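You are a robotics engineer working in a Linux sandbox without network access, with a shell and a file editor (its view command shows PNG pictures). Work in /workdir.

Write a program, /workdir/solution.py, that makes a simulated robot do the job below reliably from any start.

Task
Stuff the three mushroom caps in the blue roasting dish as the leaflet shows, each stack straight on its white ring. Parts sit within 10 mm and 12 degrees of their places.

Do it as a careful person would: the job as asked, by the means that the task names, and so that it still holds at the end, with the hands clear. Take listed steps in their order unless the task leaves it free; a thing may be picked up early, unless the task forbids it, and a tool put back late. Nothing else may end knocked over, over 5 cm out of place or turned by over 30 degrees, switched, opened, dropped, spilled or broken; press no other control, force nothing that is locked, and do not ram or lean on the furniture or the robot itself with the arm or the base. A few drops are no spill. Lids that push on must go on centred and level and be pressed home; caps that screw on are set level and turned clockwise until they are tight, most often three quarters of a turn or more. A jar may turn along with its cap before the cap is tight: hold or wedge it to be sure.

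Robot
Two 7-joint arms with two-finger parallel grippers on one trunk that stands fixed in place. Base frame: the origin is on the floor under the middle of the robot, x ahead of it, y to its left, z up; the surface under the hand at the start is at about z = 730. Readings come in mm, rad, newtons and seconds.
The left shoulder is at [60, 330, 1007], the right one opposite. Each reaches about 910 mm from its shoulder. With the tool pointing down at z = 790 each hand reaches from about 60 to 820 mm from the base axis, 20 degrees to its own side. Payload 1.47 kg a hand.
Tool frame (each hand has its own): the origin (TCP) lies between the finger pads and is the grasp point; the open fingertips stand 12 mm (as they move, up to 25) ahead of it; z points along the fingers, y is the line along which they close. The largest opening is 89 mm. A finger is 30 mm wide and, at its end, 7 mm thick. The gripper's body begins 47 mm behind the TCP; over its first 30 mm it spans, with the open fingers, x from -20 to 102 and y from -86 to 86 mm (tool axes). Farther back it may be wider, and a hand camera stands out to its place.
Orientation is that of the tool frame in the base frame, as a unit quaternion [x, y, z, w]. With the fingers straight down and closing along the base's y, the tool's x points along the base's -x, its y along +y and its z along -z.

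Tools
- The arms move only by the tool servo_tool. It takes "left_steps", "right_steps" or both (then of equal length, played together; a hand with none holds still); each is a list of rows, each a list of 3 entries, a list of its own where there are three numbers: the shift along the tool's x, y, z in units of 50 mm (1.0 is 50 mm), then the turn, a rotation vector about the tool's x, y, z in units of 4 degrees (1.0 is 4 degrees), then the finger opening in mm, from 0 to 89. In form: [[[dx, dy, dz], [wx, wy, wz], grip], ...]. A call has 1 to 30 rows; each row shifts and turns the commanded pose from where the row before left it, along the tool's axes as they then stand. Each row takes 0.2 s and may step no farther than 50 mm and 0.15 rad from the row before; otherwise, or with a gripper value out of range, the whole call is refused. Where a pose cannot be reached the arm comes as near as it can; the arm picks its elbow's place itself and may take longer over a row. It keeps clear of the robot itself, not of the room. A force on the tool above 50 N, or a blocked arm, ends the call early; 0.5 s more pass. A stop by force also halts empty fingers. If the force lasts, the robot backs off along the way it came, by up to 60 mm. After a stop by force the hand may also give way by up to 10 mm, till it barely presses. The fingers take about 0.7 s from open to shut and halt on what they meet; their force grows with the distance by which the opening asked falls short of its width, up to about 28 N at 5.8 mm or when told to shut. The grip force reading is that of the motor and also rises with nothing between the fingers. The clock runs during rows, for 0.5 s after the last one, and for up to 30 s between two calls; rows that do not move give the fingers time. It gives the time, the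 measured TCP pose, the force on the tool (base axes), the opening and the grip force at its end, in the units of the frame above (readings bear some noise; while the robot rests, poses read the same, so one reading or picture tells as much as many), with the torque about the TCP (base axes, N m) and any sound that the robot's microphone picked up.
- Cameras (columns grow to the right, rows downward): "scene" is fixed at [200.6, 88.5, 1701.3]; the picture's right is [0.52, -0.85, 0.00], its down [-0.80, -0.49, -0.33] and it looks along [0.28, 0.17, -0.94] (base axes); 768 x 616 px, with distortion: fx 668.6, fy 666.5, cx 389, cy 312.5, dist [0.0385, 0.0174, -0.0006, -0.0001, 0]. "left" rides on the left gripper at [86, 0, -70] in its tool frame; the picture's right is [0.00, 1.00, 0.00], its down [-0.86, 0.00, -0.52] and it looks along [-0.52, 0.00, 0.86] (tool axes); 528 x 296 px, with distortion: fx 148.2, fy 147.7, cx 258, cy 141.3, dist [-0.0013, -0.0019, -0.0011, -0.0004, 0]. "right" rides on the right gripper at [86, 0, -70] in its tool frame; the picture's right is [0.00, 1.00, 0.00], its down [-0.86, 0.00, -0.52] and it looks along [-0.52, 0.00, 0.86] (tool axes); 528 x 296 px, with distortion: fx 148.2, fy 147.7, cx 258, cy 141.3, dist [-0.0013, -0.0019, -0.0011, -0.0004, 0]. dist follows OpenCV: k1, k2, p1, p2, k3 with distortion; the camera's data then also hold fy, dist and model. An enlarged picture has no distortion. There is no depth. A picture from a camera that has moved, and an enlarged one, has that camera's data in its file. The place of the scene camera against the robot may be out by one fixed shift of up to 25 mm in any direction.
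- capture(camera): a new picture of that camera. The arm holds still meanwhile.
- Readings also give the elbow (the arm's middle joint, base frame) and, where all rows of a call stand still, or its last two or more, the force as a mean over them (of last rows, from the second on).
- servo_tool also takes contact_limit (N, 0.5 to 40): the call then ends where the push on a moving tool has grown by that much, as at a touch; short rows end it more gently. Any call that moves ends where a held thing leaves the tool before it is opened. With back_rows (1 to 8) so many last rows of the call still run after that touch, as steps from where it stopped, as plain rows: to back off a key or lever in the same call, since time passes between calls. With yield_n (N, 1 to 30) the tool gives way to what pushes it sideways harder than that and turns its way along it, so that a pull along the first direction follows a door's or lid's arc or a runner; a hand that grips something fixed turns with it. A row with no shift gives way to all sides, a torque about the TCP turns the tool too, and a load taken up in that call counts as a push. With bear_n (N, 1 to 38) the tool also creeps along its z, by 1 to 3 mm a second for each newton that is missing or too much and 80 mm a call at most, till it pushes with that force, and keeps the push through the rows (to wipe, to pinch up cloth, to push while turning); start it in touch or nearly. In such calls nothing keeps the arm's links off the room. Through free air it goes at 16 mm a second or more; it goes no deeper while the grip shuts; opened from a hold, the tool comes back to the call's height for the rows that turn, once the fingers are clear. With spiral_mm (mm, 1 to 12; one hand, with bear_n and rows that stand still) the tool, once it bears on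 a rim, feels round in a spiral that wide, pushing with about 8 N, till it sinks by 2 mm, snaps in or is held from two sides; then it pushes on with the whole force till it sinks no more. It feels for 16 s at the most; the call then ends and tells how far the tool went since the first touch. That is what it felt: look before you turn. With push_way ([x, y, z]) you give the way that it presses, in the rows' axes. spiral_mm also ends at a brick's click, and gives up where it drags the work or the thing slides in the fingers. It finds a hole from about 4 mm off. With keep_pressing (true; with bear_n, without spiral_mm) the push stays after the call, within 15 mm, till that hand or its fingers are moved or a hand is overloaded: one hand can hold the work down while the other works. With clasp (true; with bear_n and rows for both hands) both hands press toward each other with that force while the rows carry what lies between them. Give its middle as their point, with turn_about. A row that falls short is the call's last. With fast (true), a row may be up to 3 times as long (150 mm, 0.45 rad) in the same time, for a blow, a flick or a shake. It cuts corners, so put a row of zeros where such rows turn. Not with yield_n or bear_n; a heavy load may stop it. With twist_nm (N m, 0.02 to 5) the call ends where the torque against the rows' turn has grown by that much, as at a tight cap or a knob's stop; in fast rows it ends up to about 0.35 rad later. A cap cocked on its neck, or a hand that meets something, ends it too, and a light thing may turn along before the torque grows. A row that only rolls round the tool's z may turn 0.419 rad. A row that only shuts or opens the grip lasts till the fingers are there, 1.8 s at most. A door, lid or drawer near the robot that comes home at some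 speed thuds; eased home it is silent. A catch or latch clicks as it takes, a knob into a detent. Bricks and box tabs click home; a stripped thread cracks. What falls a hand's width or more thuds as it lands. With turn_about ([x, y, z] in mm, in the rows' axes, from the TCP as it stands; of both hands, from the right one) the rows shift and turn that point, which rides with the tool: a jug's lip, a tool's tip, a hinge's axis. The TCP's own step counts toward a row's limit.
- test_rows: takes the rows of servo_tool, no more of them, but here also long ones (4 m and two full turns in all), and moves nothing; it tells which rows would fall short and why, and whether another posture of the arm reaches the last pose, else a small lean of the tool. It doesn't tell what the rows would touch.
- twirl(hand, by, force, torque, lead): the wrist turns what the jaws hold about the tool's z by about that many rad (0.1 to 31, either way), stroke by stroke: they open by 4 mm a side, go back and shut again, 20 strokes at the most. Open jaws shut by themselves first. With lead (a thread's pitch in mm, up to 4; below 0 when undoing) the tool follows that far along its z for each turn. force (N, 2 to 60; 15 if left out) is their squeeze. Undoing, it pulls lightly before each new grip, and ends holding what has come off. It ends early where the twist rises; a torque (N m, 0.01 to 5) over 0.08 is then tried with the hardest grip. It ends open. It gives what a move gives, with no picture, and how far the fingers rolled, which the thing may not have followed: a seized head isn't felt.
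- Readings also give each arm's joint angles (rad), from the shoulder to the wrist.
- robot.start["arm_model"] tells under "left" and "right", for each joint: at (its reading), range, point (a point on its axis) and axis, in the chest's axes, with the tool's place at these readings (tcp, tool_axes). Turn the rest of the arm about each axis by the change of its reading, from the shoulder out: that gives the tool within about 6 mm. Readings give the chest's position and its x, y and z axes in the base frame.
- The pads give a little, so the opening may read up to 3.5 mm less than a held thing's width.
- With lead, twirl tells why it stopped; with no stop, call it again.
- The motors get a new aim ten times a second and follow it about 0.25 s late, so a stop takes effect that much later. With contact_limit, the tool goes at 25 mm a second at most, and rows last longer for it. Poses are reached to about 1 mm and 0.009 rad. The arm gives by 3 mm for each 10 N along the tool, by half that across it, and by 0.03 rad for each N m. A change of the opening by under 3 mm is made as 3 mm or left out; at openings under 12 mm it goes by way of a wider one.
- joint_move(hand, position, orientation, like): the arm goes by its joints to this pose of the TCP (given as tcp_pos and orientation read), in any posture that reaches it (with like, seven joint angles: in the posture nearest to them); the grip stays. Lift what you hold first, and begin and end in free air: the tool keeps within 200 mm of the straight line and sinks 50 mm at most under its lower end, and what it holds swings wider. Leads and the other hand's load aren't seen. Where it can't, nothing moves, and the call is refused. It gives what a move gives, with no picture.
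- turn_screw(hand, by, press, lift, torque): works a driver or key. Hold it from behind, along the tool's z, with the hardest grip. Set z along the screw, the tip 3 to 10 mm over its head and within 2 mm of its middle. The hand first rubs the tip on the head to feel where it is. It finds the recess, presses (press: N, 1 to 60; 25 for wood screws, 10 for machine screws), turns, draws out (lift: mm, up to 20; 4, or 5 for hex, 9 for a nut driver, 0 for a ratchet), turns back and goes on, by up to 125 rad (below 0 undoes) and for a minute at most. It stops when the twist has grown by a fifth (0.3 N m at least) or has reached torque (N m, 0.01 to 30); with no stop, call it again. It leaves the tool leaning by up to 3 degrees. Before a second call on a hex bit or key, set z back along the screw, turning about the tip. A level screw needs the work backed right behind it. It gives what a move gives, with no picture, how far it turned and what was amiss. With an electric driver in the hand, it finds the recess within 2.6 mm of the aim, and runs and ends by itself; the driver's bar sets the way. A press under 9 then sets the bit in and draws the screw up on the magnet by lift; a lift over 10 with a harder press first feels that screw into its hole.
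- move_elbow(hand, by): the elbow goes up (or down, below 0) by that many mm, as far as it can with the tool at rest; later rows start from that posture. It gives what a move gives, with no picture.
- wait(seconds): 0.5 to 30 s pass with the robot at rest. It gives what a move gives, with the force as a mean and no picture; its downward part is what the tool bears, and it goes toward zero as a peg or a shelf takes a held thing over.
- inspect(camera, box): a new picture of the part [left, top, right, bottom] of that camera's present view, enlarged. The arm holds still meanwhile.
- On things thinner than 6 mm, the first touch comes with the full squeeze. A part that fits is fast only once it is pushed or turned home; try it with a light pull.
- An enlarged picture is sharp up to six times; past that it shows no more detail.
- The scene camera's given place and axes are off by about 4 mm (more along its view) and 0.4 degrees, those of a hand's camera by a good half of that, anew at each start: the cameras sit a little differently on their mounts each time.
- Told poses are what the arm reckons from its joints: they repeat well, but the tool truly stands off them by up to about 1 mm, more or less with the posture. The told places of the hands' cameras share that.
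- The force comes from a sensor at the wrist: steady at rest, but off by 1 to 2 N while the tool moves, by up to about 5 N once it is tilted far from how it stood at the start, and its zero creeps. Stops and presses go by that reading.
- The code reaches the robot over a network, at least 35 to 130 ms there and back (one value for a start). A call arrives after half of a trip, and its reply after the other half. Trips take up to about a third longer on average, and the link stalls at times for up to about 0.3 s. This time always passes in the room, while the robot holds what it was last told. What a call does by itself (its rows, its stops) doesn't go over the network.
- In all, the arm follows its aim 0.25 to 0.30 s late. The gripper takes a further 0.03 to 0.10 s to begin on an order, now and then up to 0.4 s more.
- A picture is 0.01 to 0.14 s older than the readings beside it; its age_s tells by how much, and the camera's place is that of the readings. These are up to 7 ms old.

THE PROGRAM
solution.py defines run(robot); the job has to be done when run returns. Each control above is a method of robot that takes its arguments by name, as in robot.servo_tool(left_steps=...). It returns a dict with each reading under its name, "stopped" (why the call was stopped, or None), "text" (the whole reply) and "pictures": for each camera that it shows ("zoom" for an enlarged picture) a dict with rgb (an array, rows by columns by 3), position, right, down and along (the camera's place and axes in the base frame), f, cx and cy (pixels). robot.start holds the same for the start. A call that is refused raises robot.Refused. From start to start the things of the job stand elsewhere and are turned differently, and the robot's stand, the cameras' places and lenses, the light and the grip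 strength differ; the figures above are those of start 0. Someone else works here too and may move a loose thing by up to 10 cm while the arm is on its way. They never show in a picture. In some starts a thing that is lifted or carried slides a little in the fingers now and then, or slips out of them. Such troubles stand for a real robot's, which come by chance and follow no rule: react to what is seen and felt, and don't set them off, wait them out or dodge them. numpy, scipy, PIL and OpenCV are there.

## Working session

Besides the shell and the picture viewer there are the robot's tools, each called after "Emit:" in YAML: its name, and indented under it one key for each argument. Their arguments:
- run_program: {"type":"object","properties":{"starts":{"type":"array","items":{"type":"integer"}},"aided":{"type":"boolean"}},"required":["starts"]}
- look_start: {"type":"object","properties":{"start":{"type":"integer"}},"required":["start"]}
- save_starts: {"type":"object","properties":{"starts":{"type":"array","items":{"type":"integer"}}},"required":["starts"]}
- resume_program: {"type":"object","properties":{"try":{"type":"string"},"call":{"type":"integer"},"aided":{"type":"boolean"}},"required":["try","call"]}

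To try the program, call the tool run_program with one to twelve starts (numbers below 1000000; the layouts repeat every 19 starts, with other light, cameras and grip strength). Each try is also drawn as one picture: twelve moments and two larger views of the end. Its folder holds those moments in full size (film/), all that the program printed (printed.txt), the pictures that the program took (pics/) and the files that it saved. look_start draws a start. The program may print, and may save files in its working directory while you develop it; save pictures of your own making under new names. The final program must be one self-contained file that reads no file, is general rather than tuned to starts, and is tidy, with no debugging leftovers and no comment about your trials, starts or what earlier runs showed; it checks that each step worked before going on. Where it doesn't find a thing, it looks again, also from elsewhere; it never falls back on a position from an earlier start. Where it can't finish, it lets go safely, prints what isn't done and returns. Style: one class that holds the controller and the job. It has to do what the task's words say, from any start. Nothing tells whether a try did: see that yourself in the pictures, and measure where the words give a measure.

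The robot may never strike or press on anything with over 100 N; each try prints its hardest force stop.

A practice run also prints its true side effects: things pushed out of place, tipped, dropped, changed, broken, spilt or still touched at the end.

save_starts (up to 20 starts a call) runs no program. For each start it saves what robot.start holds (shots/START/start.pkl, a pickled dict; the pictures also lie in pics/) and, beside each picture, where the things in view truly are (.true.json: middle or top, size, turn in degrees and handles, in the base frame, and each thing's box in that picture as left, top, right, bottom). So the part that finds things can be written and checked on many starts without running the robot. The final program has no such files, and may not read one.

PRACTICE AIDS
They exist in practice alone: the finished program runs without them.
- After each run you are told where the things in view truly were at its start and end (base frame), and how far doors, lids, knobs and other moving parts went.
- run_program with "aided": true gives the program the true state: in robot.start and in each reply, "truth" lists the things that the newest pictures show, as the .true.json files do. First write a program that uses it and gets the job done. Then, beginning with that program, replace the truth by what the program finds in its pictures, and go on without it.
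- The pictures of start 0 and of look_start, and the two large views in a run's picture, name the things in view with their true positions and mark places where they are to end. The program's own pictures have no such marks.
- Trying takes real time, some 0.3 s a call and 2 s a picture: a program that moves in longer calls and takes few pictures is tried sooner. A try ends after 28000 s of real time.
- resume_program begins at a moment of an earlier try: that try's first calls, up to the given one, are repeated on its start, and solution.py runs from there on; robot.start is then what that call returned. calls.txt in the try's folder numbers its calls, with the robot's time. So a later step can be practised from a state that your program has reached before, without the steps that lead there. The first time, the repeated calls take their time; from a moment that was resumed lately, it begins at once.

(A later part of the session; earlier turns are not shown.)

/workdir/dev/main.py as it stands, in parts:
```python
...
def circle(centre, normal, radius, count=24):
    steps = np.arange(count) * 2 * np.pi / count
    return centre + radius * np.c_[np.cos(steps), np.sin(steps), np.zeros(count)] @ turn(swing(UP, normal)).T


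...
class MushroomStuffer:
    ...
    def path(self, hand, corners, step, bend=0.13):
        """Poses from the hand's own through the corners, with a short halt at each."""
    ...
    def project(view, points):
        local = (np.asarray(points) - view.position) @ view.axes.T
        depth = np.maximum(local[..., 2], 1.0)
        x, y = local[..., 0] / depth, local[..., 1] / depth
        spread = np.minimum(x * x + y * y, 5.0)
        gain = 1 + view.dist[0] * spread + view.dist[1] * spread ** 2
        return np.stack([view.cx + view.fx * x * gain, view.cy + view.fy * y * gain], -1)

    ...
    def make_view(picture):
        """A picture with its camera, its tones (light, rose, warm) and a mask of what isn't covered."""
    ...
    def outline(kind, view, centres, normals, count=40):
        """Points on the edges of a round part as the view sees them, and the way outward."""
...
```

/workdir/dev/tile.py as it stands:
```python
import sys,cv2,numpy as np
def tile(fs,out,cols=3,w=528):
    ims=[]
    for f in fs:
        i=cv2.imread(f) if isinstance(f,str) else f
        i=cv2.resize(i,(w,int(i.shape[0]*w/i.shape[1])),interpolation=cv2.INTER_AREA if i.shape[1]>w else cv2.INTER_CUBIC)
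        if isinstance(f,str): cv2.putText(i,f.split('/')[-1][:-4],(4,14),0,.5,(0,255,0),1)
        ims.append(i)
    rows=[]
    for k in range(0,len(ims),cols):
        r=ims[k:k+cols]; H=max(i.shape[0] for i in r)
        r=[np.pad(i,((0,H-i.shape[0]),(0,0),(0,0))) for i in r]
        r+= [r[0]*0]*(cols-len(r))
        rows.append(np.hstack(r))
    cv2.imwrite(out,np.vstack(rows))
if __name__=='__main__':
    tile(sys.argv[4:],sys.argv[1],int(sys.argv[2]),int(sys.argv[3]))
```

View /workdir/runs/017_start0/film.png

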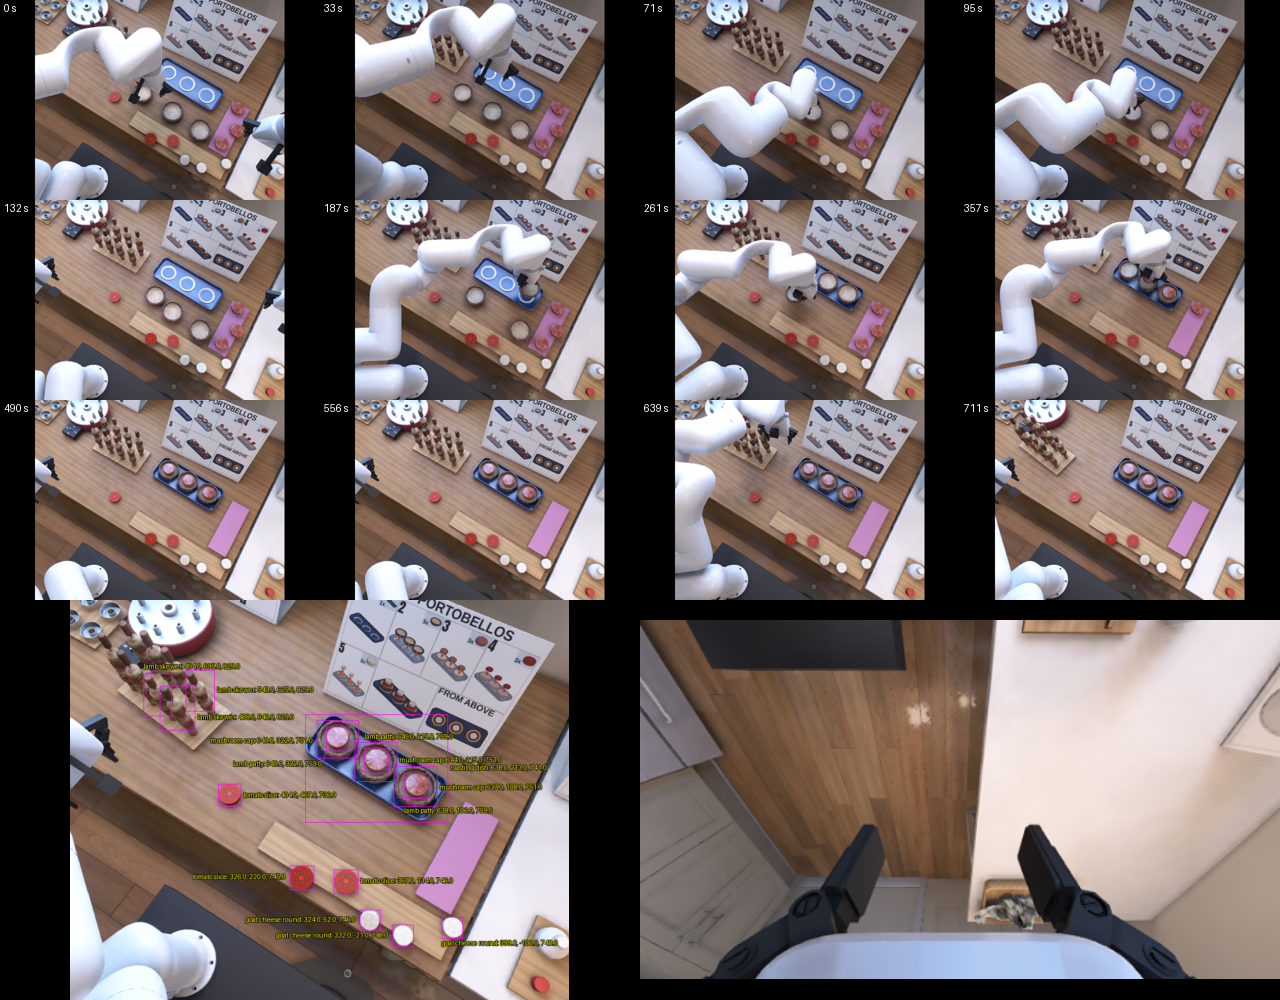

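```bash
cd /workdir; grep -v unreachable runs/017_start0/log.txt | cut -c1-170 | sed -n '128,175p'; grep -h unreachable runs/017_start*/log.txt | sed 's/.*would fall short//; s/[0-9.]\+ mm and [0-9.]\+ rad//' | sed 's/row [0-9, ]*//g' | cut -c1-100 | sort | uniq -c | sort -rn | head; grep -m2 '^test' runs/017_start0/moves.txt
```

```text
 446  467.2     fit check_hold patty 1 q 0.73 [538.  323.4 788. ] tilt 4 from guess [-0.2  0.2  0.4] err [-2.  -1.6 -2. ] tt 2 
 453  477.4   < deliver True cpu 0.3 
 453  477.4   > check_stack 
 463  486.0     fit locate patty 3 q 0.63 [647.5 322.6 760.4] tilt 12 from guess [-0.   2.   1.9] err [-1.5  0.6  1.4] tt 2 
 463  486.0   < check_stack False cpu 0.4 
 463  486.0 < stack_one False cpu 1.7 
 463  486.0 > survey 
 490  516.2 < survey True cpu 5.4 [('tomato', [364.0, 135.0, 748.0], 1.0), ('tomato', [324.0, 219.0, 748.0], 0.99), ('cheese', [332.0, -21.0, 747.0], 0.9), ('cheese', [32
 490  516.2 > stack_one patty [646.  321.  745.7] -> [647.5 320.7 751.6]
 500  532.7   fit locate patty 3 q 0.64 [648.1 321.7 760.3] tilt 3 from guess [ 2.1  0.7 14.7] err [-0.9 -0.3  1.3] tt 2 
 500  532.7   > pick 
 500  532.7   < pick None cpu 0.2 
 500  532.7 < stack_one True cpu 0.5 
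 500  532.7 > stack_one patty [648.1 321.7 760.3] -> [647.5 320.7 751.6]
 509  539.7   fit locate patty 3 q 0.63 [647.3 323.1 761. ] tilt 11 from guess [-0.8  1.3  0.7] err [-1.7  1.1  2. ] tt 2 
 509  539.7   > pick 
 509  539.7   < pick None cpu 0.1 
 509  539.7 < stack_one True cpu 0.5 
 509  539.7 > stack_one patty [647.3 323.1 761. ] -> [647.5 320.7 751.6]
 518  544.3   fit locate patty 3 q 0.64 [647.5 322.6 760.8] tilt 12 from guess [ 0.2 -0.5 -0.2] err [-1.5  0.6  1.8] tt 2 
 518  544.3   > pick 
 518  544.3   < pick None cpu 0.2 
 518  544.3 < stack_one True cpu 0.5 
 518  544.3 > stack_one patty [647.5 322.6 760.8] -> [647.5 320.7 751.6]
 527  549.7   fit locate patty 3 q 0.61 [647.2 323.4 760.8] tilt 12 from guess [-0.3  0.8  0. ] err [-1.8  1.4  1.8] tt 2 
 527  549.7   > pick 
 527  549.7   < pick None cpu 0.2 
 527  549.7 < stack_one False cpu 0.5 
 527  549.7 > survey 
 554  582.2 < survey True cpu 5.0 [('tomato', [366.0, 132.0, 748.0], 1.0), ('tomato', [324.0, 218.0, 748.0], 0.99), ('tomato', [398.0, 458.0, 748.0], 0.89), ('cheese', [3
 554  582.2 > stack_one patty [690.  508.  745.7] -> [647.5 320.7 751.6]
 563  597.0   fit locate patty 3 q 0.22 [668.9 522.5 781.2] tilt 54 from guess [-21.1  14.5  35.5] err [ 19.9 200.5  22.2] tt 2 
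 563  597.0   fit locate patty 3 q 0.39 [648.8 535.9 800.6] tilt 38 from guess [-20.1  13.4  19.4] err [ -0.2 213.9  41.6] tt 2 
 563  597.0 < stack_one False cpu 0.5 
 563  597.0 > survey 
 590  629.1 < survey True cpu 4.7 [('tomato', [367.0, 132.0, 748.0], 1.0), ('tomato', [325.0, 218.0, 748.0], 0.98), ('tomato', [399.0, 456.0, 748.0], 0.93), ('cheese', [3
 590  629.1 > stack_one patty [657.  596.  745.7] -> [647.5 320.7 751.6]
 592  639.4   SHORT left [668.8 504.3 833.5] [673.2 497.2 842.1]
 600  643.5   STOP left stopped in row 3 (left hand): the force on the tool passed its limit at 79 N (the readings are from after the  [610.9 622.9 832.3]
 600  643.5   fit locate patty 2 q 0.12 [653.6 699.  733.7] tilt 68 from guess [ -3.4 103.  -11.9] err [  4.6 377.  -25.3] tt 2 
 600  643.5   fit locate patty 2 q 0.08 [719.8 641.  722.3] tilt 61 from guess [ 66.2 -58.1 -11.4] err [ 70.8 319.  -36.7] tt 2 
 600  643.5 < stack_one False cpu 0.4 
 600  643.5 > survey 
 616  668.0   SHORT left [375. 480. 990.] [ 318.1  520.4 1004.5]
 618  669.1   SHORT left [375. 440. 990.] [ 320.   517.1 1003.1]
 624  674.9   SHORT left [515. 320. 990.] [460.6 287.4 989.8]
 627  676.0 < survey True cpu 6.2 [('tomato', [365.0, 131.0, 748.0], 1.0), ('tomato', [323.0, 217.0, 748.0], 0.99), ('cheese', [331.0, -21.0, 747.0], 0.91), ('cheese', [3
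 627  676.0 > stack_one patty [647.  319.  745.7] -> [647.5 320.7 751.6]
     36 : (: joint 1 at its end (1 is at the shoulder); short by ; another posture of the arm reaches the la
test every row is in reach
test every row is in reach
```

```bash
cd /workdir; grep -v "unreachable\|^.\{12\} *[<>] \(pick\|deliver\|check\|put\)\|< stack_one" runs/017_start1/log.txt | cut -c1-165 | head -90
```

```text
   0    0.0 > survey 
  39   48.5   fit locate ring 3 q 0.66 [690.4   4.3 737.1] tilt 0 from guess [ 4.1 -1.7  0.1] err [ 0.9 -2.8  0.1] tt 0 
  48   53.3   fit locate ring 3 q 0.68 [696.6 111.  737.8] tilt 0 from guess [ 6.6 -0.   0.8] err [ 1.6 -1.   0.8] tt 0 
  57   60.2   fit locate ring 3 q 0.70 [702.3 217.8 736.8] tilt 0 from guess [ 8.6  1.8 -0.2] err [ 1.8  0.9 -0.2] tt 0 
  57   60.2 < survey True cpu 9.1 [('tomato', [382.0, 69.0, 748.0], 1.0), ('tomato', [416.0, 201.0, 748.0], 0.99), ('cheese', [382.0, -13.0, 747.0], 0.95), ('patty',
  57   60.2 > stack_one cap [538.  101.  741.7] -> [696.6 111.  737.8]
  66   65.7   fit locate cap 3 q 0.68 [545.1 102.3 746.3] tilt 0 from guess [7.1 1.3 4.6] err [ 2.1 -0.7  1.3] tt 0 
  70   68.6     fit pick cap 1 q 0.69 [544.9 102.6 746.3] tilt 0 from guess [-0.2  0.3  0. ] err [ 1.9 -0.4  1.3] tt 0 
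  77   78.7     jaws 9 11.2 force 9.25
  79   80.7     fit check_hold cap 1 q 0.60 [541.9  99.  781.2] tilt 2 from guess [-3.5 -2.5 -6.9] err [-2.1 -4.  -5.8] tt 0 
  82   82.2     fit dish_in_place ring 1 q 0.54 [690.6   5.3 737. ] tilt 0 from guess [0.2 1.  0. ] err [ 1.1 -1.8  0. ] tt 0 
  83   82.2     fit check_hold cap 1 q 0.66 [586.3 114.8 797.1] tilt 2 from guess [-0.9 -0.3 -1.8] err [-3.7 -4.2 -6.9] tt 1 
 100   99.9     fit locate cap 3 q 0.63 [701.6 113.  751.5] tilt 1 from guess [5. 2. 1.] err [ 1.6 -2.   0.5] tt 2 
 100   99.9 > stack_one cap [540.  241.  741.7] -> [702.3 217.8 736.8]
 109  107.4   fit locate cap 3 q 0.68 [544.4 242.1 746.5] tilt 1 from guess [4.4 1.1 4.8] err [ 0.4 -1.9  1.5] tt 0 
 113  111.0     fit pick cap 1 q 0.74 [544.1 241.6 746.5] tilt 1 from guess [-0.3 -0.5  0. ] err [ 0.1 -2.4  1.5] tt 0 
 120  121.3     jaws 9 10.9 force 10.00
 122  123.3     fit check_hold cap 1 q 0.64 [543.2 242.1 788. ] tilt 5 from guess [-1.5  0.7 -1.1] err [0.2 1.1 0. ] tt 1 
 125  125.3     fit dish_in_place ring 1 q 0.00 [690.8   3.9 737. ] tilt 0 from guess [ 0.4 -0.4  0. ] err [ 1.3 -3.2  0. ] tt 0 
 125  125.3     fit dish_in_place cap 1 q 0.48 [695.1 120.9 750.5] tilt 0 from guess [-6.5  7.9  0. ] err [-4.9  5.9 -0.5] tt 2 
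 125  125.3     fit dish_in_place ring 1 q 0.56 [702.3 215.2 737. ] tilt 0 from guess [ 0.1 -2.5  0. ] err [ 1.8 -1.6  0. ] tt 0 
 126  125.3     fit check_hold cap 1 q 0.68 [591.  222.5 793.6] tilt 3 from guess [-1.3  0.7 -4.5] err [-2.   1.5 -4.4] tt 1 
 143  144.6     fit locate cap 3 q 0.70 [705.3 215.7 751.5] tilt 1 from guess [ 3. -2.  1.] err [ 2.3 -0.3  0.5] tt 0 
 143  144.6 > stack_one cap [514.  -43.  741.7] -> [690.4   4.3 737.1]
 152  150.4   fit locate cap 3 q 0.62 [522.2 -39.4 746.5] tilt 2 from guess [8.2 3.6 4.8] err [ 2.2 -0.4  1.5] tt 0 
 156  155.2     fit pick cap 1 q 0.67 [521.6 -39.  746.5] tilt 2 from guess [-0.6  0.4 -0. ] err [ 1.6 -0.   1.5] tt 0 
 163  164.3     jaws 9 11.5 force 8.93
 165  166.5     fit check_hold cap 1 q 0.66 [517.4 -40.6 781.7] tilt 5 from guess [-5.2 -2.2 -6.5] err [-4.6 -3.6 -6.3] tt 0 
 168  168.2     fit dish_in_place ring 1 q 0.63 [691.5   5.4 737. ] tilt 0 from guess [1.1 1.1 0. ] err [ 2.  -1.7  0. ] tt 0 
 169  168.2     fit check_hold cap 1 q 0.63 [581.    7.9 797.7] tilt 4 from guess [ 0.4  0.1 -1. ] err [-3.  -5.1 -7.3] tt 1 
 186  186.2     fit locate cap 3 q 0.67 [692.3   7.8 751.2] tilt 2 from guess [1.9 3.4 0.7] err [ 1.3 -2.2  0.2] tt 1 
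 186  186.2 > stack_one patty [ 490.  -163.   745.7] -> [705.3 215.7 751.5]
 195  191.1   fit locate patty 3 q 0.59 [ 493.  -163.8  747.3] tilt 1 from guess [ 3.  -0.8  1.6] err [-0.  -1.8  0.3] tt 0 
 199  193.8     fit pick patty 1 q 0.61 [ 493.8 -163.3  747.3] tilt 1 from guess [0.8 0.5 0. ] err [ 0.8 -1.3  0.3] tt 0 
 206  203.3     jaws 56 56.0 force 1.18
 208  205.6     fit check_hold patty 1 q 0.71 [ 492.  -162.5  788.3] tilt 3 from guess [-1.5  1.3 -0.8] err [-1.  -0.5 -2.7] tt 1 
 211  210.3     fit dish_in_place cap 1 q 0.35 [691.4  -0.3 750.5] tilt 0 from guess [-0.9 -8.1  0. ] err [  0.4 -10.3  -0.5] tt 1 
 211  210.3     fit dish_in_place cap 1 q 0.45 [701.6 112.1 750.5] tilt 0 from guess [ 0.  -0.9  0. ] err [ 1.6 -2.9 -0.5] tt 2 
 212  210.3     fit check_hold patty 1 q 0.76 [595.8 218.9 791.2] tilt 4 from guess [ 0.2 -0.7 -0.6] err [-0.2 -1.1 -2.8] tt 2 
 229  230.0     fit locate patty 3 q 0.61 [704.7 218.8 759.5] tilt 10 from guess [-0.6  3.1  1. ] err [-0.3 -0.2  1.5] tt 0 
 229  230.0 > stack_one patty [ 600.  -159.   745.7] -> [701.6 113.  751.5]
 241  242.9   fit locate patty 3 q 0.56 [ 603.5 -155.2  747.6] tilt 2 from guess [3.5 3.8 1.9] err [-2.5  0.8  0.6] tt 0 
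 248  253.9     fit pick patty 1 q 0.56 [ 605.8 -157.4  747.6] tilt 2 from guess [ 2.4 -2.2  0. ] err [-0.2 -1.4  0.6] tt 0 
 255  263.4     jaws 56 56.0 force 0.80
 257  265.4     fit check_hold patty 1 q 0.23 [ 609.3 -163.4  786.9] tilt 2 from guess [ 5.9 -6.6 -3. ] err [ 3.3 -7.4 39.9] tt 0 
 264  274.4 > stack_one patty [ 702.  -189.   745.7] -> [692.3   7.8 751.2]
 276  288.4   fit locate patty 3 q 0.64 [ 707.7 -186.1  747.7] tilt 2 from guess [5.7 2.9 2. ] err [-0.3  1.9  0.7] tt 0 
 280  291.4     fit pick patty 1 q 0.62 [ 707.5 -186.4  747.7] tilt 2 from guess [-0.2 -0.3 -0. ] err [-0.5  1.6  0.7] tt 0 
 287  301.0     jaws 56 56.3 force 0.85
 289  303.2     fit check_hold patty 1 q 0.67 [ 706.3 -187.7  787.6] tilt 7 from guess [-0.8  0.6 -2.2] err [-0.7  1.3 -2.4] tt 0 
 294  307.9     fit dish_in_place cap 1 q 0.75 [691.5  12.2 750.5] tilt 0 from guess [-0.8  4.5  0. ] err [ 0.5  2.2 -0.5] tt 1 
 294  307.9     fit dish_in_place cap 1 q 0.67 [700.3 117.2 750.5] tilt 0 from guess [-1.3  4.2  0. ] err [ 0.3  2.2 -0.5] tt 2 
 294  307.9     fit dish_in_place cap 1 q 0.44 [693.7 212.9 750.5] tilt 0 from guess [-11.6  -2.8   0. ] err [-9.3 -5.1  0.5] tt 0 
 295  307.9     fit check_hold patty 1 q 0.75 [581.7  12.6 789.6] tilt 7 from guess [-0.7  0.2 -0.4] err [-1.3  1.6 -2.4] tt 1 
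 302  319.3 > survey 
 329  351.6 < survey True cpu 5.0 [('tomato', [383.0, 67.0, 748.0], 1.0), ('tomato', [415.0, 199.0, 748.0], 0.99), ('cheese', [383.0, -15.0, 747.0], 0.96), ('tomato'
 329  351.6 > stack_one patty [ 703.  -187.   745.7] -> [692.3   7.8 751.2]
 341  370.2   fit locate patty 3 q 0.64 [ 707.1 -184.9  747.5] tilt 2 from guess [4.1 2.1 1.8] err [0.1 1.1 0.5] tt 0 
 345  372.9     fit pick patty 1 q 0.60 [ 706.9 -185.4  747.5] tilt 2 from guess [-0.2 -0.5 -0. ] err [-0.1  0.6  0.5] tt 0 
 352  382.2     jaws 56 56.3 force 0.72
 354  384.4     fit check_hold patty 1 q 0.66 [ 707.1 -185.5  787.6] tilt 5 from guess [-0.9 -0.9 -2.3] err [-0.9  0.5 -2.4] tt 0 
 359  389.3     fit dish_in_place cap 1 q 0.75 [691.1  11.7 750.5] tilt 0 from guess [-1.2  3.9  0. ] err [ 0.1  1.7 -0.5] tt 1 
 359  389.3     fit dish_in_place cap 1 q 0.67 [699.7 116.6 750.5] tilt 0 from guess [-1.9  3.7  0. ] err [-0.3  1.6 -0.5] tt 2 
 359  389.3     fit dish_in_place cap 1 q 0.51 [694.4 206.4 750.5] tilt 0 from guess [-10.8  -9.4   0. ] err [ -8.6 -11.6   0.5] tt 0 
 360  389.3     fit check_hold patty 1 q 0.77 [583.2  16.  789.6] tilt 4 from guess [-0.4  0.5  0.2] err [-0.8 -0.  -2.4] tt 1 
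 367  402.3 > survey 
 394  431.9 < survey True cpu 5.8 [('tomato', [414.0, 200.0, 748.0], 1.0), ('tomato', [382.0, 68.0, 748.0], 0.99), ('cheese', [382.0, -14.0, 747.0], 0.94), ('patty',
 394  431.9 > stack_one patty [ 702.  -186.   745.7] -> [692.3   7.8 751.2]
 406  450.3   fit locate patty 3 q 0.65 [ 708.4 -186.   747.6] tilt 2 from guess [ 6.4 -0.   2. ] err [0.4 1.  0.6] tt 0 
 410  453.1     fit pick patty 1 q 0.62 [ 708.3 -186.7  747.6] tilt 2 from guess [-0.2 -0.7  0. ] err [0.3 0.3 0.6] tt 0 
 417  462.4     jaws 56 56.0 force 0.27
 419  465.1     STOP right stopped in row 1 (right hand): the held thing left the tool; the commanded pose is now the measured one [ 708.2 -186.8  767.6]
 423  469.5     jaws 55 56.3 force 0.03
 429  475.8     jaws 54 54.4 force 2.53
 431  478.0     fit check_hold patty 1 q 0.68 [ 707.1 -187.7  785.7] tilt 8 from guess [-0.8 -0.6 -4. ] err [-0.9  0.3 -3.3] tt 0 
 436  482.9     fit dish_in_place cap 1 q 0.67 [692.2  11.1 750.5] tilt 0 from guess [-0.1  3.4  0. ] err [ 1.2  1.1 -0.5] tt 1 
 437  482.9     fit check_hold patty 1 q 0.74 [583.   12.1 789.8] tilt 6 from guess [ 0.4 -0.4 -1.4] err [-2.   0.1 -5.2] tt 8 
 444  493.7     SHORT right [691.9   6.7 835.3] [692.4   5.5 821.5]
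 463  507.9     fit locate patty 2 q 0.67 [698.9   2.8 759.3] tilt 4 from guess [ 6.5 -4.9  0.8] err [ 0.9 -1.2  0.3] tt 1 
 463  507.9 > survey 
 490  539.8 < survey True cpu 4.8 [('tomato', [382.0, 69.0, 748.0], 1.0), ('tomato', [416.0, 201.0, 748.0], 0.99), ('cheese', [382.0, -13.0, 747.0], 0.95), ('tomato'
 490  539.8 > stack_one patty [ 600.  -159.   745.7] -> [692.3   7.8 751.2]
 502  557.3   fit locate patty 3 q 0.56 [ 605.  -154.4  748.2] tilt 3 from guess [5.  4.6 2.5] err [-1.   1.6  1.2] tt 0 
 506  561.0     fit pick patty 1 q 0.56 [ 605.  -154.7  748.2] tilt 3 from guess [-0.  -0.3 -0. ] err [-1.   1.3  1.2] tt 0 
 513  570.6     jaws 56 56.0 force 0.47
 515  572.9     fit check_hold patty 1 q 0.42 [ 602.2 -150.1  789.1] tilt 2 from guess [-1.2  5.9 -1.7] err [-3.8  5.9 42.1] tt 0 
 522  582.0 > stack_one patty [ 605.  -154.4  748.2] -> [692.3   7.8 751.2]
 532  588.5   fit locate patty 3 q 0.57 [ 604.9 -154.4  748. ] tilt 2 from guess [-0.1  0.  -0.2] err [-1.1  1.6  1. ] tt 0 
 536  591.2     fit pick patty 1 q 0.56 [ 604.9 -154.7  748. ] tilt 2 from guess [-0.  -0.3 -0. ] err [-1.1  1.3  1. ] tt 0 
 543  601.0     jaws 55 55.0 force 0.72
```

```bash
cd /workdir; python3 - <<'E'
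import pickle,re,numpy as np
st=pickle.load(open('shots/0/start.pkl','rb'))
for h in ('left','right'):
    m=st['arm_model'][h]
    print(h, type(m), m.keys() if isinstance(m,dict) else '')
    for k,v in m.items():
        if isinstance(v,list) and isinstance(v[0],dict):
            for j in v: print('  ',j)
        else: print('  ',k,v)
for s in (0,1):
  for h in ('left','right'):
    E=[eval(re.search(r'elb (\[.*?\])',l).group(1)) for l in open(f'runs/017_start{s}/moves.txt') if 'elb' in l and f' {h} ' in l]
    E=np.array(E); print(s,h,E.min(0),E.max(0))
E
grep "^44[0-9] \|^43[7-9] " runs/017_start1/moves.txt | cut -c1-170
```

```text
left <class 'dict'> dict_keys(['at', 'range', 'point', 'axis', 'slides', 'tcp', 'tool_axes'])
   at [1.32837, -0.54978, -1.065, 2.25689, -0.50841, 1.21841, -2.61817]
   range [[-3.05433, 3.05433], [-2.02458, 2.05949], [-3.05433, 3.05433], [-0.05236, 3.15905], [-3.05433, 3.05433], [-1.65806, 3.10669], [-3.05433, 3.05433]]
   point [[60.0, 330.0, 0.0], [60.0, 330.0, 0.0], [23.2, 478.6, 249.8], [73.0, 468.6, 263.1], [390.6, 328.9, 208.8], [390.6, 328.9, 208.8], [456.5, 290.9, 111.8]]
   axis [[0.0, 0.0, -1.0], [0.9708, 0.2401, 0.0], [0.1254, -0.5073, -0.8526], [0.2914, 0.8403, -0.4571], [-0.8132, 0.4692, 0.3443], [0.4997, 0.8662, -0.0001], [-0.0008, 0.0005, 1.0]]
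   slides [False, False, False, False, False, False, False]
   tcp [456.6, 290.8, -38.0]
   tool_axes [[-1.0, -0.0002, -0.0008], [-0.0002, 1.0, -0.0005], [0.0008, -0.0005, -1.0]]
right <class 'dict'> dict_keys(['at', 'range', 'point', 'axis', 'slides', 'tcp', 'tool_axes'])
   at [0.46304, -0.0843, 0.06597, 1.90276, 0.00593, 1.32209, -2.61433]
   range [[-3.05433, 3.05433], [-2.02458, 2.05949], [-3.05433, 3.05433], [-0.05236, 3.15905], [-3.05433, 3.05433], [-1.65806, 3.10669], [-3.05433, 3.05433]]
   point [[60.0, -330.0, 0.0], [60.0, -330.0, 0.0], [37.9, -341.0, 292.0], [83.1, -314.6, 296.4], [386.2, -137.5, 287.5], [386.2, -137.5, 287.5], [452.0, -99.2, 190.5]]
   axis [[0.0, 0.0, 1.0], [-0.4467, 0.8947, 0.0], [-0.0753, -0.0376, 0.9965], [-0.5045, 0.8634, -0.0055], [0.8377, 0.4879, -0.2454], [-0.5032, 0.8642, 0.0003], [0.0006, 0.0006, -1.0]]
   slides [False, False, False, False, False, False, False]
   tcp [452.0, -99.1, 40.7]
   tool_axes [[-1.0, 0.0, -0.0006], [0.0, 1.0, 0.0006], [0.0006, 0.0006, -1.0]]
0 left [-148.   157.   982.1] [ 357.1  614.2 1303.9]
0 right [-147.  -561.1 1075.2] [ 298. -151. 1305.]
1 left [-145.1 -463.9  966.9] [ 355.9  627.2 1304.2]
1 right [-149.9 -615.1  967. ] [ 357.1 -301.  1294. ]
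437 482.9 inspect right 0 [581.3  14.5 815.2] yaw -190 lean 19 F [-0.1, 1.1, -0.7] w 54 54.4 2.0 elb [351.9, -355.0, 1056.8]  []
438 485.3 servo_tool right 7 [688.3   9.  815.6] yaw -190 lean 18 F [-0.4, 0.5, -0.9] w 54 54.4 1.9 elb [356.0, -301.0, 1027.0]  []
439 486.6 servo_tool right 3 [690.    7.3 804.5] yaw -190 lean 18 F [0.0, 0.6, -0.4] w 54 54.4 2.6 elb [355.8, -302.0, 1028.0]  []
440 489.2 servo_tool right 10 [691.9   6.6 793.3] yaw -191 lean 19 F [-0.1, 0.3, -0.8] w 54 54.4 2.2 elb [356.0, -302.9, 1020.0]  []
441 490.2 servo_tool right 1 [691.9   6.7 793.3] yaw -191 lean 19 F [0.0, 0.2, -0.4] w 61 61.1 0.0 elb [356.0, -302.9, 1020.0]  []
442 491.3 wait right 0 [691.9   6.7 793.3] yaw -191 lean 19 F [0.0, 0.2, -0.4] w 61 61.1 0.1 elb [356.0, -302.9, 1020.0]  []
443 492.7 servo_tool right 4 [691.6   6.6 807.5] yaw -191 lean 19 F [-0.1, 0.5, -0.2] w 61 61.1 0.1 elb [356.1, -302.9, 1026.1]  []
444 493.7 servo_tool right 2 [692.4   5.5 821.5] yaw -191 lean 19 F [-0.4, 0.4, 0.2] w 61 61.1 0.1 elb [356.0, -302.1, 1026.0]  []
445 495.0 servo_tool right 1 [692.4   5.5 821.5] yaw -191 lean 19 F [-0.4, 0.6, 0.1] w 89 89.0 0.0 elb [356.0, -302.1, 1026.0]  []
```

```bash
cd /workdir; cat > dev/fits.py <<'E'
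import sys,glob,pickle,importlib,types,numpy as np,cv2
sys.path.insert(0,'/workdir/dev')
import main as m
from tile import tile
from types import SimpleNamespace as R
np.set_printoptions(precision=1,suppress=True,linewidth=200)
NAMES={'cap':'mushroom cap','patty':'lamb patty','tomato':'tomato slice','cheese':'goat cheese round','ring':'roasting dish'}
job=m.MushroomStuffer(R(start=pickle.load(open('/workdir/shots/0/start.pkl','rb'))))
def view(d):
    rgb=cv2.imdecode(d['jpg'],1)
    v=job.make_view(dict(rgb=rgb,position=d['position'],right=d['axes'][0],down=d['axes'][1],along=d['axes'][2],f=d['fx'],fy=d['fy'],cx=d['cx'],cy=d['cy'],dist=d['dist']))
    v.clear=np.unpackbits(d['clear'])[:rgb.shape[0]*rgb.shape[1]].reshape(rgb.shape[:2]).astype(np.float32)
    v.pose,v.opening=d.get('pose'),d.get('opening'); return v
def load(pat):
    for f in sorted(glob.glob(f'/workdir/runs/{pat}/fits.pkl')):
        for e in pickle.load(open(f,'rb')):
            e['run']=f.split('/')[3]; yield e
def true(e,kind=None,centre=None):
    kind=kind or e['kind']; centre=e['result'].centre if centre is None else centre
    T=[t for t in e['truth'] or [] if t['name']==NAMES[kind]]
    return min(T,key=lambda t:np.linalg.norm(np.array(t['centre'])-centre)) if T else None
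def draw(v,kind,c,n,col=(0,255,0),im=None):
    im=(v.rgb[...,::-1]*(0.6+0.4*v.clear[...,None])).astype(np.uint8).copy() if im is None else im
    p,_=job.outline(kind,v,np.array([c],float),np.array([n],float))
    for q in job.project(v,p[0]): cv2.circle(im,(int(q[0]),int(q[1])),2,col,-1)
    return im
E
python3 - <<'E'
import sys;sys.path.insert(0,'dev')
from fits import *
ims=[]
for e in load('017_*'):
    if e['who']=='check_hold' and e['result'].quality>.55 and len(ims)<9 and (e['kind']=='cap' and len(ims)<3 or e['kind']=='patty' and len(ims)<6):
        v=view(e['views'][0]); r=e['result']; im=draw(v,e['kind'],r.centre,r.normal); draw(v,e['kind'],true(e)['centre'],m.UP,(0,0,255),im); ims.append(im)
tile(ims,'/tmp/a.png',3,520)
E
```

```text
(no output)
```

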